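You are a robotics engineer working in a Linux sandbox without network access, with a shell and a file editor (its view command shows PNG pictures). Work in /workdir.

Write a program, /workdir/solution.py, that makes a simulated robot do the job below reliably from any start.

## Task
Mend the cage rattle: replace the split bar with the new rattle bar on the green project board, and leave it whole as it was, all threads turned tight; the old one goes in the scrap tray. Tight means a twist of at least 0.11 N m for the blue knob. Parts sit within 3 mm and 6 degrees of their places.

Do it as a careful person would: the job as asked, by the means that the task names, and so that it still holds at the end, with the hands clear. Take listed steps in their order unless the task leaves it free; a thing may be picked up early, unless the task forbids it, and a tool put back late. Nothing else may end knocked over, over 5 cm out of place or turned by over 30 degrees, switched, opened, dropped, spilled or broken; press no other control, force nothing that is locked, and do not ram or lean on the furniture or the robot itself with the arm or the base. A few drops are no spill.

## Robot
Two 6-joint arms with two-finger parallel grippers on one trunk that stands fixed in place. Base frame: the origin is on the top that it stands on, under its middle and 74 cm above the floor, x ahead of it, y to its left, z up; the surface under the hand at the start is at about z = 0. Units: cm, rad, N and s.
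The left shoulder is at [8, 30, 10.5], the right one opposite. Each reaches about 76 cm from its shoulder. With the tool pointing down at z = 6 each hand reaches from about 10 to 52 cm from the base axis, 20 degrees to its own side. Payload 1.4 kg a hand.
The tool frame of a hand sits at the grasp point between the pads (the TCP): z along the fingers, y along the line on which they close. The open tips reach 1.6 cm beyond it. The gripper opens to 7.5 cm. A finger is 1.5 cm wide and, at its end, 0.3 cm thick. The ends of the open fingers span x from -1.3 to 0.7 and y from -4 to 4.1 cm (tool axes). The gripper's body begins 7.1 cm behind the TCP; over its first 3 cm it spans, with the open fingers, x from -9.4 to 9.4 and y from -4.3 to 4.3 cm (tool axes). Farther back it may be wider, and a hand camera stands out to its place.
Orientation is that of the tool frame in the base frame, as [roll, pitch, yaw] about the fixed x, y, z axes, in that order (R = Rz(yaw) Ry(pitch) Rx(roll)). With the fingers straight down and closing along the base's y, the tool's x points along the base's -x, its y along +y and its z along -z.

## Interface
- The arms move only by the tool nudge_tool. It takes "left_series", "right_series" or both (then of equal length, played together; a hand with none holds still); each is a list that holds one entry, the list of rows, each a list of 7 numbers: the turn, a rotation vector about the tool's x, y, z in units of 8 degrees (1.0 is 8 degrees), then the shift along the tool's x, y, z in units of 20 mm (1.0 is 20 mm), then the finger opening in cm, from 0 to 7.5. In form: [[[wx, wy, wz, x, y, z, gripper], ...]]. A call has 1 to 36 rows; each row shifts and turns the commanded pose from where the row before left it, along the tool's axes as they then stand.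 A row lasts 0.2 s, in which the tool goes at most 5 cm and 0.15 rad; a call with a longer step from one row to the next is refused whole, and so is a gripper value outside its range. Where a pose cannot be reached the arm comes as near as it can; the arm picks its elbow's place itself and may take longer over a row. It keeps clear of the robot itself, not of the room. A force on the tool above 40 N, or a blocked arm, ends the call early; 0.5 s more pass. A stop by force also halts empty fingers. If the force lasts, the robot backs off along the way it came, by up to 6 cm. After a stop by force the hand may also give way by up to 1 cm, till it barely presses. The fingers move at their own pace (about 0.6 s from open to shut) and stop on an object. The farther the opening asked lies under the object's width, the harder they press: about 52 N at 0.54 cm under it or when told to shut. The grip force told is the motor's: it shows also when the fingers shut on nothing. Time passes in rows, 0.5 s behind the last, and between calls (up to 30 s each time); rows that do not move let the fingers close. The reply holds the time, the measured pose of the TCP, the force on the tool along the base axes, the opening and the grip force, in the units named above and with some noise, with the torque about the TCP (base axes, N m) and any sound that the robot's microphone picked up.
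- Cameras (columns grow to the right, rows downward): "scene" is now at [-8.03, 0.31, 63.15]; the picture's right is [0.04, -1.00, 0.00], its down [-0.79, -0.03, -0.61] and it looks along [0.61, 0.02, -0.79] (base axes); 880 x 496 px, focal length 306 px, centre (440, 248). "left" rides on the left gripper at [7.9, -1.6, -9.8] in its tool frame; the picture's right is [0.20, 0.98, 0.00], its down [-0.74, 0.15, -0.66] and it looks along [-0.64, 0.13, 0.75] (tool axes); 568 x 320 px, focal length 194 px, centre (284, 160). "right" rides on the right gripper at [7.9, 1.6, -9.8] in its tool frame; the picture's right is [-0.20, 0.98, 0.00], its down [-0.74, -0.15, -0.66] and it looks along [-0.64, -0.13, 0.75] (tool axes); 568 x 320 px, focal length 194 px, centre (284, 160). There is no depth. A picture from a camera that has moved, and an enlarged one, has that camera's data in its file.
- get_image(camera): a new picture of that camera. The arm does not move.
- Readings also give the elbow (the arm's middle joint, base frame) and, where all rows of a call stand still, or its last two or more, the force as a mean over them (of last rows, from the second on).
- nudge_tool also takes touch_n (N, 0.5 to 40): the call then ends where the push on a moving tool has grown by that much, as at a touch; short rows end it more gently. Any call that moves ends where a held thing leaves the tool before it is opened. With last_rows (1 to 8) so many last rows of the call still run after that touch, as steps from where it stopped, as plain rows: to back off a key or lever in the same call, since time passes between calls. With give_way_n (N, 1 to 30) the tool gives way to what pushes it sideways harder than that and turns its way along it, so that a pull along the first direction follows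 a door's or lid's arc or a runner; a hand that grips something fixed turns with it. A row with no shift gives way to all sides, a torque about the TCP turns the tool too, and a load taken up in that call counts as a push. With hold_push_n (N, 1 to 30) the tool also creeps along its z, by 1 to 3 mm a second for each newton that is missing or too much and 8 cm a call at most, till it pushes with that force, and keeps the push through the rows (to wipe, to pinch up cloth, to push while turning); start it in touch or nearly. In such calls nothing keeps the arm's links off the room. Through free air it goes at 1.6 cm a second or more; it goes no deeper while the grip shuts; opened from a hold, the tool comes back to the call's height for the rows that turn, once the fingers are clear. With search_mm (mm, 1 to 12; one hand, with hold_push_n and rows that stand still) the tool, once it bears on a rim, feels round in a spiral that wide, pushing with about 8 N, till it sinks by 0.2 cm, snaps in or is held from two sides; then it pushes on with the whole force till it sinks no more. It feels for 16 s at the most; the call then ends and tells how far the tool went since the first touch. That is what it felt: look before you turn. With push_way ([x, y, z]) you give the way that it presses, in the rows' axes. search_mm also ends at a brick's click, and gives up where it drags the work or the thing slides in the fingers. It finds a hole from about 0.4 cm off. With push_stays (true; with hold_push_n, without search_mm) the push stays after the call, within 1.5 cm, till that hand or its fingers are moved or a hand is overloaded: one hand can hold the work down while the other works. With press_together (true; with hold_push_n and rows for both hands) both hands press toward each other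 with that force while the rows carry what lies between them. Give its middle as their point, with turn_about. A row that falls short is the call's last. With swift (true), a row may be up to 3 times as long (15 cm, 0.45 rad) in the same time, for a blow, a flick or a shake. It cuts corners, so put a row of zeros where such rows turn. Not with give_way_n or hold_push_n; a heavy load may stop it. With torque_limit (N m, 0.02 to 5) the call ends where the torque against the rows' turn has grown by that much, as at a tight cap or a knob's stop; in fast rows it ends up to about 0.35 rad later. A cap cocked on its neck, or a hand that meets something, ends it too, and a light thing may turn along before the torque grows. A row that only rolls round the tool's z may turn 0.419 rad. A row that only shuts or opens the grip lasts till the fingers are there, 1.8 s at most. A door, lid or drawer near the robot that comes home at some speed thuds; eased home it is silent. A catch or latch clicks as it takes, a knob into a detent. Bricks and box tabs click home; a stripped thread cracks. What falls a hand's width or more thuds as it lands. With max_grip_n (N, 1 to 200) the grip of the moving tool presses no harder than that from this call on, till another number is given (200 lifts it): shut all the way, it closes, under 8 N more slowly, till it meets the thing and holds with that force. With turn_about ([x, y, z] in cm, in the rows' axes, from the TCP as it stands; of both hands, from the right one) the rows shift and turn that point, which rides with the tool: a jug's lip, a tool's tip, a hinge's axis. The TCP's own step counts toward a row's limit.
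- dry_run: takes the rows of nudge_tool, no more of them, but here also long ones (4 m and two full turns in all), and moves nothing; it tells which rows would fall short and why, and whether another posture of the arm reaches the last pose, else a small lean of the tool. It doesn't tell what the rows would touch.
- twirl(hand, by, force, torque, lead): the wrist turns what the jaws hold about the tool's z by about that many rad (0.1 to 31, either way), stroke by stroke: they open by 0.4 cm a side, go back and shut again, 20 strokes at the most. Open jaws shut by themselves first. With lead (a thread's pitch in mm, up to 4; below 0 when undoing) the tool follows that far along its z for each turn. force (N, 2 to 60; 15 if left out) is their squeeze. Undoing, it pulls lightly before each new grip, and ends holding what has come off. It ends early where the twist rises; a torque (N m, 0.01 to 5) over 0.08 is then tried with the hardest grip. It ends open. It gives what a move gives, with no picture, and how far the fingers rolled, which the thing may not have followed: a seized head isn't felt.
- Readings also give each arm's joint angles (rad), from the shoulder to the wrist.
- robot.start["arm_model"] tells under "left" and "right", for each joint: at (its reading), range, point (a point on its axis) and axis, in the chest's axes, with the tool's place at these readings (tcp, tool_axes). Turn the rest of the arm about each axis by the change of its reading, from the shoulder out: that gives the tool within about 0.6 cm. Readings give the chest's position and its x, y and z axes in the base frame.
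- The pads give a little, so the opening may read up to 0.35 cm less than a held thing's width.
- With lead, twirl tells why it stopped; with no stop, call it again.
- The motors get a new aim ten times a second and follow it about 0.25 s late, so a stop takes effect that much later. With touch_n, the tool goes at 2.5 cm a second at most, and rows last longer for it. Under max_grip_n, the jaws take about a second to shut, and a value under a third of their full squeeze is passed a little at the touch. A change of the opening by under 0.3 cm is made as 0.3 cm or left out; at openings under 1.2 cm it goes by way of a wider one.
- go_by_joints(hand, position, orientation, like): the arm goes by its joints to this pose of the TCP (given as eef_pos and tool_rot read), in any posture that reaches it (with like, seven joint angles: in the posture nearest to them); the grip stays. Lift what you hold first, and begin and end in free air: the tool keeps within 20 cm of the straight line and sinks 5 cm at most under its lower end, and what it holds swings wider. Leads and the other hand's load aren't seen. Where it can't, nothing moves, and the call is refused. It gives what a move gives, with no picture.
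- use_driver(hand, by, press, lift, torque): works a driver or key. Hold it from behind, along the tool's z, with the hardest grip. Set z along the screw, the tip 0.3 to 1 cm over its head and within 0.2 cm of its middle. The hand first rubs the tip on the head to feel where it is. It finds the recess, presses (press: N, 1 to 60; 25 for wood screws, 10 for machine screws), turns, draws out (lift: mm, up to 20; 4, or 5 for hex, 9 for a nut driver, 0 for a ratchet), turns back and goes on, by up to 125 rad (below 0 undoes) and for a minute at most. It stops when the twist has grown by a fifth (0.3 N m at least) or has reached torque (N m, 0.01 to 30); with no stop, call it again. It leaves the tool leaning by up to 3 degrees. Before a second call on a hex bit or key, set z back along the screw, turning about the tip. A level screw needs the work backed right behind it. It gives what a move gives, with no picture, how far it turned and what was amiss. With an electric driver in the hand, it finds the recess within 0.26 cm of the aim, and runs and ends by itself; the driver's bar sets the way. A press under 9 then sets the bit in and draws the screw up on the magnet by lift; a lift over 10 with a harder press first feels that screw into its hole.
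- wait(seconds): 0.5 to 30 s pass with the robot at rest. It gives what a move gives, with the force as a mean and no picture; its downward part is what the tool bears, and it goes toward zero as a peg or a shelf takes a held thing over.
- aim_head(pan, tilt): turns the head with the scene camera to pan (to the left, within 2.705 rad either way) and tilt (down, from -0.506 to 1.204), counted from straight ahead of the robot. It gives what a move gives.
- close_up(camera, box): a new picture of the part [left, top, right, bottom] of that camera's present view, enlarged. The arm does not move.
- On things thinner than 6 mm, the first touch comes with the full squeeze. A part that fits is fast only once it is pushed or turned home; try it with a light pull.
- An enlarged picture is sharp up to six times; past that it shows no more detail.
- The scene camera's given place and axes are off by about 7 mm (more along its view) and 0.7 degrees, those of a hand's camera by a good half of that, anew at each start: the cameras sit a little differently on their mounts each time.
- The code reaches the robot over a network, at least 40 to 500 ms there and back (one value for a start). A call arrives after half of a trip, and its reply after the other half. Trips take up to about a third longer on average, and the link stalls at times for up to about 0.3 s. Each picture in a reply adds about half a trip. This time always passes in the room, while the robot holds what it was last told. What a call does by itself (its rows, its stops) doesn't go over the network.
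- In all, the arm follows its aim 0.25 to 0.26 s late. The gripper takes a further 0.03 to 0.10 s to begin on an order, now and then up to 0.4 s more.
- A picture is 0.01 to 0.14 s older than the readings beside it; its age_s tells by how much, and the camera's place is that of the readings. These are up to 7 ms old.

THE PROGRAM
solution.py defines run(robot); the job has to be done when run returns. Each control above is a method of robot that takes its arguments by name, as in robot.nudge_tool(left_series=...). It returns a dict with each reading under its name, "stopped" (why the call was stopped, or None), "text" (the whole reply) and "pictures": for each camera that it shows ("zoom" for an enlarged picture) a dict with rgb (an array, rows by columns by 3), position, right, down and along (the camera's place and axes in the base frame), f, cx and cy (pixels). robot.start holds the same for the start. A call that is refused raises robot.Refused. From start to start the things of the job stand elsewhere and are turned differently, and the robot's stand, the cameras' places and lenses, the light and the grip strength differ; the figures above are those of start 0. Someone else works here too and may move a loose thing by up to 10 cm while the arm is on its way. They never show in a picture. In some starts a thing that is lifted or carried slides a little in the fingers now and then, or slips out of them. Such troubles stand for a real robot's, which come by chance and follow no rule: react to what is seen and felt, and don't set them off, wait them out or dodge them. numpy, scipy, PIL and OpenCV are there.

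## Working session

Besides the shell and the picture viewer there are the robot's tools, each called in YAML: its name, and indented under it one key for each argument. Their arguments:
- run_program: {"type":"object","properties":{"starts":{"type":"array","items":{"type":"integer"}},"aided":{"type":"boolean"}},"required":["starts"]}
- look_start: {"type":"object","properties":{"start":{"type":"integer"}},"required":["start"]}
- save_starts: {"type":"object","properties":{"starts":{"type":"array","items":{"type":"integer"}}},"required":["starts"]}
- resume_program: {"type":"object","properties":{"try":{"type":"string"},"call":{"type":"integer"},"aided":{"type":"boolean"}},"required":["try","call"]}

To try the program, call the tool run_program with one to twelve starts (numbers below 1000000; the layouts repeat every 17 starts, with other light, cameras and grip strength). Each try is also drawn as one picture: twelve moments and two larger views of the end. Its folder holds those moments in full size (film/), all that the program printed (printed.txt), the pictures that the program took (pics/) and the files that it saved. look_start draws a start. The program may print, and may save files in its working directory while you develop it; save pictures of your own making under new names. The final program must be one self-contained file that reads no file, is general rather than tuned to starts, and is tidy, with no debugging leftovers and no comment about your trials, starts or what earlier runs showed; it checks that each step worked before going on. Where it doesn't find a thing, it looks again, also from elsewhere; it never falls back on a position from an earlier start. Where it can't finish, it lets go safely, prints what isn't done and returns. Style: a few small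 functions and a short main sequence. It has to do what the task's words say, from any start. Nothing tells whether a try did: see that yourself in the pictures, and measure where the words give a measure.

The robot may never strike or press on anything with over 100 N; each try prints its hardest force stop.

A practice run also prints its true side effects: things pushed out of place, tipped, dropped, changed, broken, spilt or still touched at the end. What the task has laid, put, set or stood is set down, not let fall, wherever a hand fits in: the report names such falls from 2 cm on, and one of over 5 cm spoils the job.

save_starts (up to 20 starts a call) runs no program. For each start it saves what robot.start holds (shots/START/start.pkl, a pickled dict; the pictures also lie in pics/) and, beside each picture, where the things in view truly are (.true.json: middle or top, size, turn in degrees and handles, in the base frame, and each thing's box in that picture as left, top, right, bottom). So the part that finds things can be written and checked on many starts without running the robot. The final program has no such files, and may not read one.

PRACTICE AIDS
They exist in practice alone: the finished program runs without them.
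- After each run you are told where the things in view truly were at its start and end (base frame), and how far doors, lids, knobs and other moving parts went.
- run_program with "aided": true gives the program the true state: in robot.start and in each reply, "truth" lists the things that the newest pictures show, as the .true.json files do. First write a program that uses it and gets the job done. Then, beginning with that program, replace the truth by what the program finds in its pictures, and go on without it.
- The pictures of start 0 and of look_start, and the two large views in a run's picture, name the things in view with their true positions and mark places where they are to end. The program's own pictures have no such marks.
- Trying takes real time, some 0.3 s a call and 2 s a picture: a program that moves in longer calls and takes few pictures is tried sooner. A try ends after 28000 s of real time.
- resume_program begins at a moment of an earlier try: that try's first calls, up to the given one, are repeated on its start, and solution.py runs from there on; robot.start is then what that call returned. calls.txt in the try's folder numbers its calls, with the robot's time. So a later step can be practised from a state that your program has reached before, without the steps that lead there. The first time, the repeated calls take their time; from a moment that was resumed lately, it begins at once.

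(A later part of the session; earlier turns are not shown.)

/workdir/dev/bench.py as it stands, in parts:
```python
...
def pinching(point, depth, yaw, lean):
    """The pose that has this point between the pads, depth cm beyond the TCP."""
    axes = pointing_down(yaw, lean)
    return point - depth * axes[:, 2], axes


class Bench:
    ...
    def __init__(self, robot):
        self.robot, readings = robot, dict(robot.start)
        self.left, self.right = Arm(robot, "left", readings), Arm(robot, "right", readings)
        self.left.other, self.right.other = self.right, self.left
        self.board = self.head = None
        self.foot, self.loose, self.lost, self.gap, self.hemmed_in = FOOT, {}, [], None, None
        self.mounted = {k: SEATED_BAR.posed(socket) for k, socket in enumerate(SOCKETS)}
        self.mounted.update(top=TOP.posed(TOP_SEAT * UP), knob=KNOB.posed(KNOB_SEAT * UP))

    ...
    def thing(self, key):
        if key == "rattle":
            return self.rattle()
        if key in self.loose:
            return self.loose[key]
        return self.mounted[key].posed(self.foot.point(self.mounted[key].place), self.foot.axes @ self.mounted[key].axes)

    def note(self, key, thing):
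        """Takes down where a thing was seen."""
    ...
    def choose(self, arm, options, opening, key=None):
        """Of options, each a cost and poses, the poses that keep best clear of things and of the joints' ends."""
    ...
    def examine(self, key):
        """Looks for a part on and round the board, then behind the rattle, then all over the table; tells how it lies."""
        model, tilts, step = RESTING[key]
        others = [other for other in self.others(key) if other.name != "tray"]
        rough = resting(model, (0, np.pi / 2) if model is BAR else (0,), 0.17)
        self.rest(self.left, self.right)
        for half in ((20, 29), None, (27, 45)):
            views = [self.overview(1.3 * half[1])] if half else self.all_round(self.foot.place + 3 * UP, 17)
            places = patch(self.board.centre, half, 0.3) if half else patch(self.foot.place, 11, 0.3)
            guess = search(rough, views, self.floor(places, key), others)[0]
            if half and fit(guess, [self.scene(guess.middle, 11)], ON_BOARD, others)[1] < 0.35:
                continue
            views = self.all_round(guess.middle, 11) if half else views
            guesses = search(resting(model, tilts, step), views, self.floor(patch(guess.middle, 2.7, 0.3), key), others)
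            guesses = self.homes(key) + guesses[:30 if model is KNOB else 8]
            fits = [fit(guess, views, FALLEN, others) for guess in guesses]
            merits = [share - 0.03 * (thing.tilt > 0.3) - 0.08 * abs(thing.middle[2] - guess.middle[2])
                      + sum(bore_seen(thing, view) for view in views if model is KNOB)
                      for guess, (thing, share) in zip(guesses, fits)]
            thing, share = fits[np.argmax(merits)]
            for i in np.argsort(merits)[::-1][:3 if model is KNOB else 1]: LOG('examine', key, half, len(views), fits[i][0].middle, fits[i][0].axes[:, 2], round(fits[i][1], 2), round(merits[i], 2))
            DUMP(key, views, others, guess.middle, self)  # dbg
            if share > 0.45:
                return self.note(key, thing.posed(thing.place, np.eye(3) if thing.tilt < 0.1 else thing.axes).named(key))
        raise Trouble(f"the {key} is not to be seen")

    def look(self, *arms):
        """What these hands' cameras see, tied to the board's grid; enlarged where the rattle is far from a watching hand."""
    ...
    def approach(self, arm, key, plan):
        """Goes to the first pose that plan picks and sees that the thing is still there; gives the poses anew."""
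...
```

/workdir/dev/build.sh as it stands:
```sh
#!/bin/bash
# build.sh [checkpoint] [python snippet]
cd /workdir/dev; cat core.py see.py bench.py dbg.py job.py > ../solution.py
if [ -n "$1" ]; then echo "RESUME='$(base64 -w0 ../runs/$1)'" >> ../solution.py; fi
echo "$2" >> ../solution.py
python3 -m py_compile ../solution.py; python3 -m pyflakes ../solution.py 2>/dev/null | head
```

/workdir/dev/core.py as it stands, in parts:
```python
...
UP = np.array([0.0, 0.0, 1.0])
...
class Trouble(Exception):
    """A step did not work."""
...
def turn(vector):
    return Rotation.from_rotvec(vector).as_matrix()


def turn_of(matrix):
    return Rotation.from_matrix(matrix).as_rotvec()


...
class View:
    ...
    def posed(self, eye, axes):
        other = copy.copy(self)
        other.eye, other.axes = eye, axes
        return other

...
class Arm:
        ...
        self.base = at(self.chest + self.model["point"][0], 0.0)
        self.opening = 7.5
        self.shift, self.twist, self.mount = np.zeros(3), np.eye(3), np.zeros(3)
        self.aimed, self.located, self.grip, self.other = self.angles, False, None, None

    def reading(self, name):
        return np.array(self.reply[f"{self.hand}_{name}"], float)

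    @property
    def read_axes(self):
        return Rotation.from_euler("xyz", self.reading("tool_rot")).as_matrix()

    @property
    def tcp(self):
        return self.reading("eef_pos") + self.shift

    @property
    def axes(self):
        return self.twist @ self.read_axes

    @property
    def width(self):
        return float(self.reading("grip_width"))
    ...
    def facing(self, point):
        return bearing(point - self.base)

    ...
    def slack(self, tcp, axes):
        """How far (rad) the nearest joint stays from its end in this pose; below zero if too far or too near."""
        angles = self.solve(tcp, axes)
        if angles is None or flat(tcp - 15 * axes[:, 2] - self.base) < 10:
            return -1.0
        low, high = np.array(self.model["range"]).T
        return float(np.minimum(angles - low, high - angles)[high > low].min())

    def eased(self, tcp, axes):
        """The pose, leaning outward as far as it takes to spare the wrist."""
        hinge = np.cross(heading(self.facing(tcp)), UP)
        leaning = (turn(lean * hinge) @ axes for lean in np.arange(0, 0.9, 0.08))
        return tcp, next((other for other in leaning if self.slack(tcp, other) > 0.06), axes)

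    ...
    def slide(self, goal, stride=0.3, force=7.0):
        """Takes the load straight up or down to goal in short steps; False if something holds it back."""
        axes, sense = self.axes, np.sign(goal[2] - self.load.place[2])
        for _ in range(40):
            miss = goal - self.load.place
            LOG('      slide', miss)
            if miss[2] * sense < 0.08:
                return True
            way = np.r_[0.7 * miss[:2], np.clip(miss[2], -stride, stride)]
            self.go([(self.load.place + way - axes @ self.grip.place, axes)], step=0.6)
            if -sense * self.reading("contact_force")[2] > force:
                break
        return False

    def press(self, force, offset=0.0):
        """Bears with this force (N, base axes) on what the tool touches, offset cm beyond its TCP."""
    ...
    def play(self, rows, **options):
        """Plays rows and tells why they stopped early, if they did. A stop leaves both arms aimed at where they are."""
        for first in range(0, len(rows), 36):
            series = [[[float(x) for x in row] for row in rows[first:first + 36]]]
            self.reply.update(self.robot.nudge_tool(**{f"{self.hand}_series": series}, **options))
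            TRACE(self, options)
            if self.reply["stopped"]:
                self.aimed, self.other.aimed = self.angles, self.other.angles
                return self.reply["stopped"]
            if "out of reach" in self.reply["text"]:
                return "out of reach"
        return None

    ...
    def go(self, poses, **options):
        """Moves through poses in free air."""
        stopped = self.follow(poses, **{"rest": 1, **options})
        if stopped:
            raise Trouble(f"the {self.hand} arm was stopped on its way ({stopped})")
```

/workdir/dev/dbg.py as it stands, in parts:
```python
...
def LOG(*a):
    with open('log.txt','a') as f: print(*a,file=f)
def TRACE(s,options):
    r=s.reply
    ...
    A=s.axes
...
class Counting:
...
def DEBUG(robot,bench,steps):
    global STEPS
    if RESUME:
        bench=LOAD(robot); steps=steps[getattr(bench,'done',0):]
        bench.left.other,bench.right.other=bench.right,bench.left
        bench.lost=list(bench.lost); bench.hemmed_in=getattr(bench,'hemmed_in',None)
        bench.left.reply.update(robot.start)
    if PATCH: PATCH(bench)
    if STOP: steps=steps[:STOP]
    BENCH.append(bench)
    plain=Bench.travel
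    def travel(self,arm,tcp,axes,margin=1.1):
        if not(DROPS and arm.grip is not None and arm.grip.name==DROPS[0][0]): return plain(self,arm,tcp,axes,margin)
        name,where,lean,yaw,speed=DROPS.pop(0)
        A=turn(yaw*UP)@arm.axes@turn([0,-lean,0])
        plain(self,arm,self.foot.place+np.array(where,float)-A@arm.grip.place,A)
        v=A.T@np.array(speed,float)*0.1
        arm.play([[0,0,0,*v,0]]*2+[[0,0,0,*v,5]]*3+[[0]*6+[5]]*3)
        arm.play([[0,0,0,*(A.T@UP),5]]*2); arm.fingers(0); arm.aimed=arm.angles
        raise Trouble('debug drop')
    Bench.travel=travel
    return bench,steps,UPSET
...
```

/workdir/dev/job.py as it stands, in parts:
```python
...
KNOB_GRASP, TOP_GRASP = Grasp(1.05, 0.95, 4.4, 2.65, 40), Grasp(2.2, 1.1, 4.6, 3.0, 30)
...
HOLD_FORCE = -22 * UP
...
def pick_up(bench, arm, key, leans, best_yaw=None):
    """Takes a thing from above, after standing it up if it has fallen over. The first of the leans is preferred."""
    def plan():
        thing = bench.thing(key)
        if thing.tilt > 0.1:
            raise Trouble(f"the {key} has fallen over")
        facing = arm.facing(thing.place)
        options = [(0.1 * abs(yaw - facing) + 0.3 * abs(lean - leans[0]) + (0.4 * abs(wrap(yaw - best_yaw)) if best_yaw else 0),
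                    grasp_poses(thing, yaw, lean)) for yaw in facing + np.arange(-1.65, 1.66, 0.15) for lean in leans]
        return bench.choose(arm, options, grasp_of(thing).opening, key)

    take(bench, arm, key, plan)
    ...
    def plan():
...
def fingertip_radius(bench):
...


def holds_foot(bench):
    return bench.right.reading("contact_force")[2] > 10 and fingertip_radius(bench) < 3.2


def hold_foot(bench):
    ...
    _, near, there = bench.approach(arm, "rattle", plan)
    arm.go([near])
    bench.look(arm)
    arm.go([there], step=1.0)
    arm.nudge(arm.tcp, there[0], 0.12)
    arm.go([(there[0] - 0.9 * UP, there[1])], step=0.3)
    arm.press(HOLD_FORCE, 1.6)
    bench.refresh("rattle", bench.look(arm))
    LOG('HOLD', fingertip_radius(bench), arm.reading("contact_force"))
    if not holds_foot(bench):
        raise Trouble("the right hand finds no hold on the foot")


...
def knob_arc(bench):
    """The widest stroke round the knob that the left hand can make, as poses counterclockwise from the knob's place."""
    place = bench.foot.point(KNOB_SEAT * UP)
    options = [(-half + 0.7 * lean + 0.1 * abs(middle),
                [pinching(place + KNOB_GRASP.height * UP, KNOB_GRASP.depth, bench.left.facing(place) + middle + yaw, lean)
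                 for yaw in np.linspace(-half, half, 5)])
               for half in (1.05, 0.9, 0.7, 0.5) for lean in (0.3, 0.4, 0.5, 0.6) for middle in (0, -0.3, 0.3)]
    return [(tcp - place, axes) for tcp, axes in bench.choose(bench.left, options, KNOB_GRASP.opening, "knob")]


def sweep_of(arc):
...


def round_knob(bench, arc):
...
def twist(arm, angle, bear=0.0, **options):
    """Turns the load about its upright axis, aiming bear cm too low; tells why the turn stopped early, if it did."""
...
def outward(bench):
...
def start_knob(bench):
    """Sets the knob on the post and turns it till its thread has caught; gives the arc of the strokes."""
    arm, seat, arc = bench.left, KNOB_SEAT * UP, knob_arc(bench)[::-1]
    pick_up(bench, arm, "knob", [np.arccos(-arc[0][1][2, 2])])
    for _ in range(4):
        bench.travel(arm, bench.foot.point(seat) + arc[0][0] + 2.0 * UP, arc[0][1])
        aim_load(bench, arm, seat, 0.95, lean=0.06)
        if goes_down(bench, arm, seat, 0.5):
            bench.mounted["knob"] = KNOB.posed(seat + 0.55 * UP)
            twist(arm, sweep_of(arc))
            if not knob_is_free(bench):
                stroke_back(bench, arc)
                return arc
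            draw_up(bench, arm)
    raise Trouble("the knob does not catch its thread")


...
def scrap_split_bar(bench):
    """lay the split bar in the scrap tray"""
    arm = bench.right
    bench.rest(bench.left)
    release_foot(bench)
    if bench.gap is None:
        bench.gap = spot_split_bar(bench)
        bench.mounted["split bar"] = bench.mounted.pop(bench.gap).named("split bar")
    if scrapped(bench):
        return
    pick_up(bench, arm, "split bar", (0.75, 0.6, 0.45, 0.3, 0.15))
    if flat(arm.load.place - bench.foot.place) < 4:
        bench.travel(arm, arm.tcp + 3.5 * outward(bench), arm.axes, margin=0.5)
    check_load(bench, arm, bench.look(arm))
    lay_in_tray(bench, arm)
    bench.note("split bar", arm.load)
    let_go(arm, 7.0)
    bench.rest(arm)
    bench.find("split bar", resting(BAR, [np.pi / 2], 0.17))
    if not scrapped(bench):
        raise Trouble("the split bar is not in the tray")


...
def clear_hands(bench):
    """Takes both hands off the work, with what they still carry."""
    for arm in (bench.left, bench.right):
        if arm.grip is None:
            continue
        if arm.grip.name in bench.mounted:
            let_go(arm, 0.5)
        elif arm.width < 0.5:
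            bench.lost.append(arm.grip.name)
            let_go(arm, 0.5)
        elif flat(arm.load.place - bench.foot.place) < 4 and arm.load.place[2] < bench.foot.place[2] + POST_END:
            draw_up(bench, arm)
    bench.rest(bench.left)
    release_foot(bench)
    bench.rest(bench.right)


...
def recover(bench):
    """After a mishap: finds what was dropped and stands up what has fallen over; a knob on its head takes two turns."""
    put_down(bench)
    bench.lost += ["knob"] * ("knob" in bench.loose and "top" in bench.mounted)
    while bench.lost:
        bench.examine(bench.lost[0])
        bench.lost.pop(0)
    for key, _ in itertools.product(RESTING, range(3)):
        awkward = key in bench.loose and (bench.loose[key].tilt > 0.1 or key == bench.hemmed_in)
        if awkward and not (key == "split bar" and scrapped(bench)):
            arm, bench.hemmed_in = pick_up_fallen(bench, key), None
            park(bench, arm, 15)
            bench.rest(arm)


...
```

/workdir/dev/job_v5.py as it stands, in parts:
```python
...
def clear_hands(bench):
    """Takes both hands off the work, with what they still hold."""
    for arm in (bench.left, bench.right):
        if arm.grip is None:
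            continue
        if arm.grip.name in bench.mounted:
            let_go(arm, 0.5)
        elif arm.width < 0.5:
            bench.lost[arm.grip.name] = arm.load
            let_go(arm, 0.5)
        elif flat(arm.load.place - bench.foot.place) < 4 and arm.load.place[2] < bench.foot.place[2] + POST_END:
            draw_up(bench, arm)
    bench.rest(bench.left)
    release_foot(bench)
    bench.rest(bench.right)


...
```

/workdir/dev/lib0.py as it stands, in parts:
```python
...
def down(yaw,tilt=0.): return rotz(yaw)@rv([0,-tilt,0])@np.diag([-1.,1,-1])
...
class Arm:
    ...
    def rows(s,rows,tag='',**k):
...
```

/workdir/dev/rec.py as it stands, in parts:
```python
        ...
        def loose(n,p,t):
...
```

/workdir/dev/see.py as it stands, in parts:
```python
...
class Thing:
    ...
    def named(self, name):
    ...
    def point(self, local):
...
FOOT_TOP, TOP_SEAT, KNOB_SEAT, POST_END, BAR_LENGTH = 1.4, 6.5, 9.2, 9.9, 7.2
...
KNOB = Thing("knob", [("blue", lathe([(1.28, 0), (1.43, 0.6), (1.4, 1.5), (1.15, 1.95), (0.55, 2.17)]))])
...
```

```bash
cd /workdir/dev; for f in core see bench job dbg; do cp $f.py ${f}_v6.py; done
python3 - <<'EOF'
def sub(f,a,b,n=1):
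    s=open(f).read(); assert s.count(a)==n,(f,a,s.count(a)); open(f,'w').write(s.replace(a,b))
# 1. the holding arm's push may go
sub('core.py','''        """Plays rows and tells why they stopped early, if they did. A stop leaves both arms aimed at where they are."""
        for first in range(0, len(rows), 36):
            series = [[[float(x) for x in row] for row in rows[first:first + 36]]]
            self.reply.update(self.robot.nudge_tool(**{f"{self.hand}_series": series}, **options))
            TRACE(self, options)
            if self.reply["stopped"]:
                self.aimed, self.other.aimed = self.angles, self.other.angles
                return self.reply["stopped"]
''','''        """Plays rows and tells why they stopped early, if they did. An arm that lets off is aimed at where it is."""
        for first in range(0, len(rows), 36):
            series, push = [[[float(x) for x in row] for row in rows[first:first + 36]]], self.other.push
            self.reply.update(self.robot.nudge_tool(**{f"{self.hand}_series": series}, **options))
            TRACE(self, options)
            if self.reply["stopped"] or self.other.push < push - 10:
                self.other.aimed = self.other.angles
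            if self.reply["stopped"]:
                self.aimed = self.angles
                return self.reply["stopped"]
''')
sub('core.py','''    @property
    def load(self):''','''    @property
    def push(self):
        """How hard (N) the tool bears down."""
        return float(self.reading("contact_force")[2])

    @property
    def load(self):''')
sub('core.py','''if -sense * self.reading("contact_force")[2] > force:''','''if -sense * self.push > force:''')
sub('job.py','''    return bench.right.reading("contact_force")[2] > 10 and fingertip_radius(bench) < 3.2
''','''    return bench.right.push > 12 and fingertip_radius(bench) < 3.2


def keep_hold(bench):
    """Bears on the foot again if the right hand has let off."""
    if fingertip_radius(bench) < 3.2 and not holds_foot(bench):
        bench.right.press(HOLD_FORCE, 1.6)
    if not holds_foot(bench):
        raise Trouble("the right hand has no hold on the foot")
''')
sub('job.py','''    LOG('HOLD', fingertip_radius(bench), arm.reading("contact_force"))
    if not holds_foot(bench):
        raise Trouble("the right hand finds no hold on the foot")
''','''    LOG('HOLD', fingertip_radius(bench), arm.reading("contact_force"))
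    keep_hold(bench)
''')
sub('job.py','''            if not holds_foot(bench):
                raise Trouble("the right hand has lost its hold on the foot")
''','''            keep_hold(bench)
''')
sub('job.py','''            twist(arm, sweep_of(arc))
            if not knob''','''            keep_hold(bench)
            twist(arm, sweep_of(arc))
            if not knob''')
# 2. outward move
sub('job.py','bench.travel(arm, arm.tcp + 3.5 * outward(bench), arm.axes, margin=0.5)','bench.travel(arm, *arm.eased(arm.tcp + 3.5 * outward(bench), arm.axes), margin=0.5)')
# 4. yaw of a lost thing
sub('bench.py','FOOT, {}, [], None, None','FOOT, {}, {}, None, None')
sub('bench.py','''            if share > 0.45:
                return self.note(key, thing.posed(thing.place, np.eye(3) if thing.tilt < 0.1 else thing.axes).named(key))
''','''            if share > 0.45:
                upright = turn((self.lost.pop(key, None) or self.loose[key]).yaw * UP)
                return self.note(key, thing.posed(thing.place, upright if thing.tilt < 0.1 else thing.axes).named(key))
''')
sub('job.py','bench.lost.append(arm.grip.name)','bench.lost[arm.grip.name] = arm.load')
sub('job.py','''    bench.lost += ["knob"] * ("knob" in bench.loose and "top" in bench.mounted)
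    while bench.lost:
        bench.examine(bench.lost[0])
        bench.lost.pop(0)
''','''    for key in list(bench.lost) + ["knob"] * ("knob" in bench.loose and "top" in bench.mounted):
        bench.examine(key)
''')
sub('dbg.py','bench.lost=list(bench.lost)','bench.lost=bench.lost if isinstance(bench.lost,dict) else {k:KNOB for k in bench.lost}')
EOF
cd ../runs; grep -n -B12 -A6 'joint 4' 055_start26/log.txt | grep -v register | cut -c1-330 | tail -32; grep -m1 'choose left knob' 055_start26/log.txt | cut -c1-400
```

```text
274-  refresh rattle [37.31  1.91  0.8 ] d [0.   0.01 0.  ] yaw 0.4 tilt 0.0 share 0.78
275-  refresh knob [37.31  1.91 10.55] d [0.   0.   0.03] yaw 0.4 tilt 0.0 share 0.88
276-RISE 2.59 0.549
277-TRUTH stroke top [37.24  1.86  8.6 ] y91 t0; blue knob [37.24  1.86 11.6 ] y-151 t0; foot [37.34  1.86  5.6 ] y91 t0
278-      nudge [-0.07 -0.02 -0.35]
279-l t 291.7 p [37.3   2.36 12.64] yaw -101 z [-0.03 -0.28] F [-6.   2.8 -0.5] M [ 0.04 -0.03  0.05] w 2.68 39.3 {'max_grip_n': 40}   oF [-0.9, 0.0, 23.3]
280-l t 297.0 p [36.61  1.44 12.76] yaw 19 z [0.25 0.1 ] F [-5.   5.3  1.4] M [-0.26 -0.04 -0.04] w 2.68 39.0    oF [0.0, 0.4, 23.8]
281-      slide [0.  0.  0.5]
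282-l t 298.2 p [36.6   1.43 12.8 ] yaw 19 z [0.25 0.1 ] F [-6.2  4.9 -3.9] M [-0.21 -0.06 -0.03] w 2.68 39.2    oF [-0.7, -0.7, 23.5]
283-      slide [0.01 0.01 0.46]
284-l t 299.4 p [36.52  1.38 12.87] yaw 19 z [0.25 0.1 ] F [ 4.8 -4.7  0.3] M [-0.16 -0.03  0.  ] w 2.68 39.8    oF [-0.2, -0.2, 22.8]
285-      slide [0.09 0.06 0.39]
286:l t 300.4 p [36.52  1.38 12.87] yaw 19 z [0.25 0.1 ] F [ 4.7 -4.   0.9] M [-0.13 -0.02  0.02] w 2.68 39.5   ['left hand out of reach, approached as far as the arm can: row 2 (row 2: joint 4 at its end (1 is at the shoulder); short by 0.4 cm and 0.017 rad)'] oF [-0.7, -0.1, 24.4]
287-TROUBLE take_knob_off the left arm was stopped on its way (out of reach)
288-TRUTH trouble red ring [37.34  1.86  2.9 ] y91 t1; yellow ring [37.34  1.76  4.4 ] y91 t1; bar [38.04  4.36  4.7 ] y90 t1; bar [35.04  3.36  4.7 ] y90 t1; bar [35.14  0.16  4.7 ] y91 t1; bar [38.14 -0.74  4.7 ] y90 t1; bar [37.34 14.96  4.3 ] y90 t0; top [37.24  1.76  8.6 ] y91 t1; blue knob [37.24  1.76 11.6 ] y-32 t1; spli
289-CHECKPOINT trouble0 182
290-l t 301.6 p [36.56  1.47 13.02] yaw 19 z [0.25 0.1 ] F [-1.6  1.4 -1.5] M [-0.06  0.01  0.05] w 4.37 0.0    oF [-0.6, -0.8, 23.8]
291:l t 302.6 p [36.31  1.79 12.94] yaw 19 z [0.24 0.1 ] F [ 4.7 -4.6  1.7] M [-0.03  0.04  0.02] w 4.37 0.1   ['left hand out of reach, approached as far as the arm can: row 2 (row 2: joint 4 at its end (1 is at the shoulder); short by 0.6 cm and 0.0 rad)'] oF [-1.4, -0.6, 24.2]
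292-TROUBLE take_knob_off the left arm was stopped on its way (out of reach)
293-TRUTH trouble red ring [37.34  1.86  2.9 ] y91 t0; yellow ring [37.34  1.86  4.4 ] y91 t0; bar [38.04  4.36  4.7 ] y90 t0; bar [35.04  3.36  4.7 ] y90 t0; bar [35.14  0.26  4.7 ] y91 t0; bar [38.14 -0.74  4.7 ] y90 t0; bar [37.34 14.96  4.3 ] y90 t0; top [37.24  1.86  8.6 ] y91 t0; blue knob [37.24  1.86 11.6 ] y-32 t0; spli
294-CHECKPOINT trouble1 185
295-travel left [36.31  1.79 12.94] [33.01 31.99 15.  ] 15.7
296-l t 307.2 p [33.33 32.   15.45] yaw 17 z [0.1  0.03] F [3. 0. 2.] M [0.04 0.07 0.03] w 4.37 0.0    oF [-0.1, 0.8, 24.2]
297-r t 310.8 p [32.69 -5.67  9.3 ] yaw -36 z [0.42 0.61] F [ 2.2  2.1 -1. ] M [ 0.   -0.06 -0.07] w 0.0 0.0    oF [2.9, -0.3, 0.9]
choose left knob (0.6, 0.22, -0.84) [(array([37.4 ,  2.26, 11.96]), -102, np.float64(0.3)), (array([37.26,  2.25, 11.96]), -72, np.float64(0.3)), (array([37.13,  2.17, 11.96]), -42, np.float64(0.3)), (array([37.07,  2.04, 11.96]), -12, np.float64(0.3)), (array([37.08,  1.9 , 11.96]), 18, np.float64(0.3))]
```

```bash
cd /workdir/dev; cat cmp_choose.py | head -14; python3 - <<'EOF'
import pickle,glob
s=pickle.load(open(sorted(glob.glob('/workdir/shots/*/start.pkl'))[0],'rb'))
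print(s['arm_model']['left']['range'])
EOF
```

```text
import sys,time,pickle
sys.path.insert(0,'/workdir/dev')
for f in ('core','see','bench','job'): exec(open(f'/workdir/dev/{f}.py').read())
np.set_printoptions(precision=2,suppress=True,linewidth=200)
new=hand_points
s=open('/tmp/bench_old.py').read(); exec(s[s.index('def hand_points'):s.index('def clearance')]); old=hand_points
print(len(old(2.4)),len(new(2.4)))
def LOG(*a):
    if a[0]=='choose': print('   ',a[2],[float(x) for x in a[3]],a[4][-1][1],float(a[4][-1][2]),end=' |')
def load(path):
    class U(pickle.Unpickler):
        def persistent_load(s,k): return None if k=='robot' else (np.zeros(k[1],np.uint8) if k[0]=='img' else k[1]) if isinstance(k,tuple) else globals()[k[4:]]
    return U(open(path,'rb')).load()[1]
class Stop(Exception): pass
[[-2.58309, 3.01942], [-1.53589, 2.05949], [0.0, 0.0], [0.03491, 3.05433], [-1.53589, 1.53589], [0.03491, 3.10669], [-2.05949, 2.05949]]
```

```bash
cd /workdir/dev; cat > t23.py <<'EOF'
import sys,time,pickle
for f in ('core','see','bench','job'): exec(open(f'/workdir/dev/{f}.py').read())
np.set_printoptions(precision=3,suppress=True,linewidth=200)
def LOG(*a): pass
def load(path):
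    class U(pickle.Unpickler):
        def persistent_load(s,k): return None if k=='robot' else (np.zeros(k[1],np.uint8) if k[0]=='img' else k[1]) if isinstance(k,tuple) else globals()[k[4:]]
    return U(open(path,'rb')).load()[1]
b=load('/workdir/runs/055_start26/ck_trouble0.pkl'); a=b.left
print(a.reading('joint angles'),a.angles,a.shift,np.degrees(turn_of(a.twist)),a.tcp,a.axes[:,2])
for run in ('26','24','28','29','30','31','32','34','37','38'):
  for ck in ('survey','take_knob_off','put_top_back'):
    b=load(f'/workdir/runs/055_start{run}/ck_{ck}.pkl'); a=b.left
    b.mounted.setdefault('knob',KNOB.posed(KNOB_SEAT*UP)); b.loose.pop('knob',None)
    try: arc=knob_arc(b)
    except Trouble as e: print(e); continue
    p=b.foot.point(KNOB_SEAT*UP)
    print(run,ck,np.degrees(turn_of(a.twist)).round(1),'lean %.2f sweep %.2f'%(np.arccos(-arc[0][1][2,2]),sweep_of(arc)),[ [round(a.slack(p+o+dz*UP,A),2) for o,A in arc[::2]] for dz in (0,2)])
EOF
python3 t23.py
```

```text
[0.707 0.688 0.    0.867 1.522 1.787 1.018] [ 0.707  0.688 -0.     0.867  1.523  1.788  1.017] [-1.68  -0.986  0.106] [-1.621 -3.658  0.27 ] [36.52   1.384 12.866] [ 0.249  0.096 -0.964]
26 survey [0. 0. 0.] lean 0.30 sweep 2.10 [[0.22, 0.42, 0.22], [0.13, 0.34, 0.13]]
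26 take_knob_off [-0.5 -4.4  0.4] lean 0.40 sweep 2.10 [[0.17, 0.49, 0.22], [0.08, 0.41, 0.13]]
26 put_top_back [-1.3 -3.6  0.1] lean 0.40 sweep 2.10 [[0.16, 0.49, 0.21], [0.07, 0.4, 0.12]]
24 survey [0. 0. 0.] lean 0.30 sweep 2.10 [[0.21, 0.42, 0.21], [0.12, 0.33, 0.12]]
24 take_knob_off [ 0.4 -0.5 -0.6] lean 0.30 sweep 2.10 [[0.19, 0.4, 0.2], [0.09, 0.31, 0.1]]
24 put_top_back [ 0.6 -0.6 -0.5] lean 0.30 sweep 2.10 [[0.19, 0.4, 0.2], [0.09, 0.31, 0.11]]
28 survey [0. 0. 0.] lean 0.30 sweep 2.10 [[0.2, 0.4, 0.2], [0.1, 0.31, 0.1]]
28 take_knob_off [-1.8 -2.1  1.8] lean 0.40 sweep 2.10 [[0.17, 0.49, 0.21], [0.07, 0.4, 0.11]]
28 put_top_back [-2.2 -1.1  1.7] lean 0.40 sweep 2.10 [[0.18, 0.5, 0.22], [0.08, 0.42, 0.13]]
29 survey [0. 0. 0.] lean 0.30 sweep 2.10 [[0.24, 0.44, 0.24], [0.15, 0.35, 0.15]]
29 take_knob_off [0.7 2.  1.7] lean 0.30 sweep 2.10 [[0.22, 0.43, 0.23], [0.12, 0.34, 0.14]]
29 put_top_back [1.4 2.1 1.4] lean 0.30 sweep 2.10 [[0.23, 0.44, 0.24], [0.14, 0.36, 0.15]]
30 survey [0. 0. 0.] lean 0.30 sweep 2.10 [[0.21, 0.41, 0.21], [0.12, 0.33, 0.12]]
30 take_knob_off [ 2.1  0.2 -2. ] lean 0.30 sweep 2.10 [[0.26, 0.45, 0.23], [0.17, 0.36, 0.13]]
30 put_top_back [ 2.4 -0.3 -2.1] lean 0.30 sweep 2.10 [[0.25, 0.44, 0.22], [0.16, 0.35, 0.12]]
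31 survey [0. 0. 0.] lean 0.30 sweep 2.10 [[0.14, 0.36, 0.14], [0.04, 0.27, 0.04]]
31 take_knob_off [ 1.3 -0.3  1.9] lean 0.30 sweep 2.10 [[0.18, 0.41, 0.22], [0.09, 0.32, 0.13]]
31 put_top_back [1.4 0.4 2. ] lean 0.30 sweep 2.10 [[0.2, 0.42, 0.24], [0.1, 0.34, 0.15]]
32 survey [0. 0. 0.] lean 0.30 sweep 2.10 [[0.18, 0.39, 0.18], [0.08, 0.3, 0.08]]
32 take_knob_off [ 3.3  1.4 -0.5] lean 0.30 sweep 2.10 [[0.28, 0.47, 0.25], [0.19, 0.38, 0.16]]
32 put_top_back [ 4.   0.7 -0.6] lean 0.30 sweep 2.10 [[0.27, 0.46, 0.24], [0.18, 0.38, 0.15]]
34 survey [0. 0. 0.] lean 0.30 sweep 2.10 [[0.34, 0.52, 0.34], [0.26, 0.44, 0.26]]
34 take_knob_off [ 4.7 -1.4 -2.6] lean 0.30 sweep 2.10 [[0.41, 0.57, 0.38], [0.33, 0.49, 0.3]]
34 put_top_back [ 3.4 -4.2 -2.7] lean 0.30 sweep 2.10 [[0.34, 0.51, 0.32], [0.26, 0.43, 0.24]]
37 survey [0. 0. 0.] lean 0.30 sweep 2.10 [[0.33, 0.51, 0.33], [0.25, 0.43, 0.25]]
37 take_knob_off [ 1.3 -1.5 -2. ] lean 0.30 sweep 2.10 [[0.34, 0.51, 0.31], [0.26, 0.43, 0.23]]
37 put_top_back [ 1.1 -1.4 -2. ] lean 0.30 sweep 2.10 [[0.34, 0.51, 0.31], [0.26, 0.43, 0.23]]
38 survey [0. 0. 0.] lean 0.30 sweep 2.10 [[0.18, 0.39, 0.18], [0.08, 0.3, 0.08]]
38 take_knob_off [1.1 1.5 0.5] lean 0.30 sweep 2.10 [[0.23, 0.43, 0.21], [0.14, 0.34, 0.11]]
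38 put_top_back [1.6 1.4 0.2] lean 0.30 sweep 2.10 [[0.23, 0.42, 0.2], [0.14, 0.33, 0.11]]
```

```bash
cd /workdir/dev; python3 - <<'EOF'
def sub(f,a,b,n=1):
    s=open(f).read(); assert s.count(a)==n,(f,a,s.count(a)); open(f,'w').write(s.replace(a,b))
sub('job.py','''    place = bench.foot.point(KNOB_SEAT * UP)
    options = [(-half + 0.7 * lean + 0.1 * abs(middle),
                [pinching(place + KNOB_GRASP.height * UP, KNOB_GRASP.depth, bench.left.facing(place) + middle + yaw, lean)
                 for yaw in np.linspace(-half, half, 5)])
               for half in (1.05, 0.9, 0.7, 0.5) for lean in (0.3, 0.4, 0.5, 0.6) for middle in (0, -0.3, 0.3)]
    return [(tcp - place, axes) for tcp, axes in bench.choose(bench.left, options, KNOB_GRASP.opening, "knob")]
''','''    place, options = bench.foot.point(KNOB_SEAT * UP), []
    for half, lean, middle in itertools.product((1.05, 0.9, 0.7, 0.5), (0.3, 0.4, 0.5, 0.6), (0, -0.3, 0.3)):
        yaws = bench.left.facing(place) + middle + np.linspace(-half, half, 5)
        arc = [pinching(place + KNOB_GRASP.height * UP, KNOB_GRASP.depth, yaw, lean) for yaw in yaws]
        options.append((-half + 0.7 * lean + 0.1 * abs(middle), arc + [(tcp + 1.2 * UP, axes) for tcp, axes in arc[::4]]))
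    return [(tcp - place, axes) for tcp, axes in bench.choose(bench.left, options, KNOB_GRASP.opening, "knob")[:5]]
''')
sub('job.py','''    def plan():
        arc[:] = knob_arc(bench)[::sense]
        tcp, axes = round_knob(bench, arc)[0]
        return [(tcp + 3.5 * UP, axes), (tcp, axes)]

    arc, bench.left.opening = [], KNOB_GRASP.opening
    bench.left.go(bench.approach(bench.left, "knob", plan)[1:], step=1.0)
    bench.look(bench.left)
''','''    def way_in(arc):
        tcp, axes = round_knob(bench, arc)[0]
        return [bench.left.eased(tcp + 3.5 * UP, axes), (tcp, axes)]

    bench.left.opening = KNOB_GRASP.opening
    bench.approach(bench.left, "knob", lambda: way_in(knob_arc(bench)[::sense]))
    arc = knob_arc(bench)[::sense]
    bench.left.go(way_in(arc), step=1.0)
    bench.look(bench.left)
''')
EOF
python3 t23.py | cut -c1-120 | awk 'NR>1' | grep -v put_top
```

```text
26 survey [0. 0. 0.] lean 0.30 sweep 2.10 [[0.22, 0.42, 0.22], [0.13, 0.34, 0.13]]
26 take_knob_off [-0.5 -4.4  0.4] lean 0.40 sweep 2.10 [[0.17, 0.49, 0.22], [0.08, 0.41, 0.13]]
24 survey [0. 0. 0.] lean 0.30 sweep 2.10 [[0.21, 0.42, 0.21], [0.12, 0.33, 0.12]]
24 take_knob_off [ 0.4 -0.5 -0.6] lean 0.30 sweep 2.10 [[0.19, 0.4, 0.2], [0.09, 0.31, 0.1]]
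28 survey [0. 0. 0.] lean 0.30 sweep 2.10 [[0.2, 0.4, 0.2], [0.1, 0.31, 0.1]]
28 take_knob_off [-1.8 -2.1  1.8] lean 0.40 sweep 1.80 [[0.25, 0.49, 0.28], [0.15, 0.4, 0.19]]
29 survey [0. 0. 0.] lean 0.30 sweep 2.10 [[0.24, 0.44, 0.24], [0.15, 0.35, 0.15]]
29 take_knob_off [0.7 2.  1.7] lean 0.30 sweep 2.10 [[0.22, 0.43, 0.23], [0.12, 0.34, 0.14]]
30 survey [0. 0. 0.] lean 0.30 sweep 2.10 [[0.21, 0.41, 0.21], [0.12, 0.33, 0.12]]
30 take_knob_off [ 2.1  0.2 -2. ] lean 0.30 sweep 2.10 [[0.26, 0.45, 0.23], [0.17, 0.36, 0.13]]
31 survey [0. 0. 0.] lean 0.40 sweep 2.10 [[0.23, 0.54, 0.23], [0.14, 0.46, 0.14]]
31 take_knob_off [ 1.3 -0.3  1.9] lean 0.30 sweep 2.10 [[0.18, 0.41, 0.22], [0.09, 0.32, 0.13]]
32 survey [0. 0. 0.] lean 0.40 sweep 2.10 [[0.26, 0.56, 0.26], [0.17, 0.48, 0.17]]
32 take_knob_off [ 3.3  1.4 -0.5] lean 0.30 sweep 2.10 [[0.28, 0.47, 0.25], [0.19, 0.38, 0.16]]
34 survey [0. 0. 0.] lean 0.30 sweep 2.10 [[0.34, 0.52, 0.34], [0.26, 0.44, 0.26]]
34 take_knob_off [ 4.7 -1.4 -2.6] lean 0.30 sweep 2.10 [[0.41, 0.57, 0.38], [0.33, 0.49, 0.3]]
37 survey [0. 0. 0.] lean 0.30 sweep 2.10 [[0.33, 0.51, 0.33], [0.25, 0.43, 0.25]]
37 take_knob_off [ 1.3 -1.5 -2. ] lean 0.30 sweep 2.10 [[0.34, 0.51, 0.31], [0.26, 0.43, 0.23]]
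38 survey [0. 0. 0.] lean 0.40 sweep 2.10 [[0.26, 0.56, 0.26], [0.17, 0.48, 0.17]]
38 take_knob_off [1.1 1.5 0.5] lean 0.30 sweep 2.10 [[0.23, 0.43, 0.21], [0.14, 0.34, 0.11]]
```

```bash
cd /workdir; dev/build.sh
```

```text
(no output)
```

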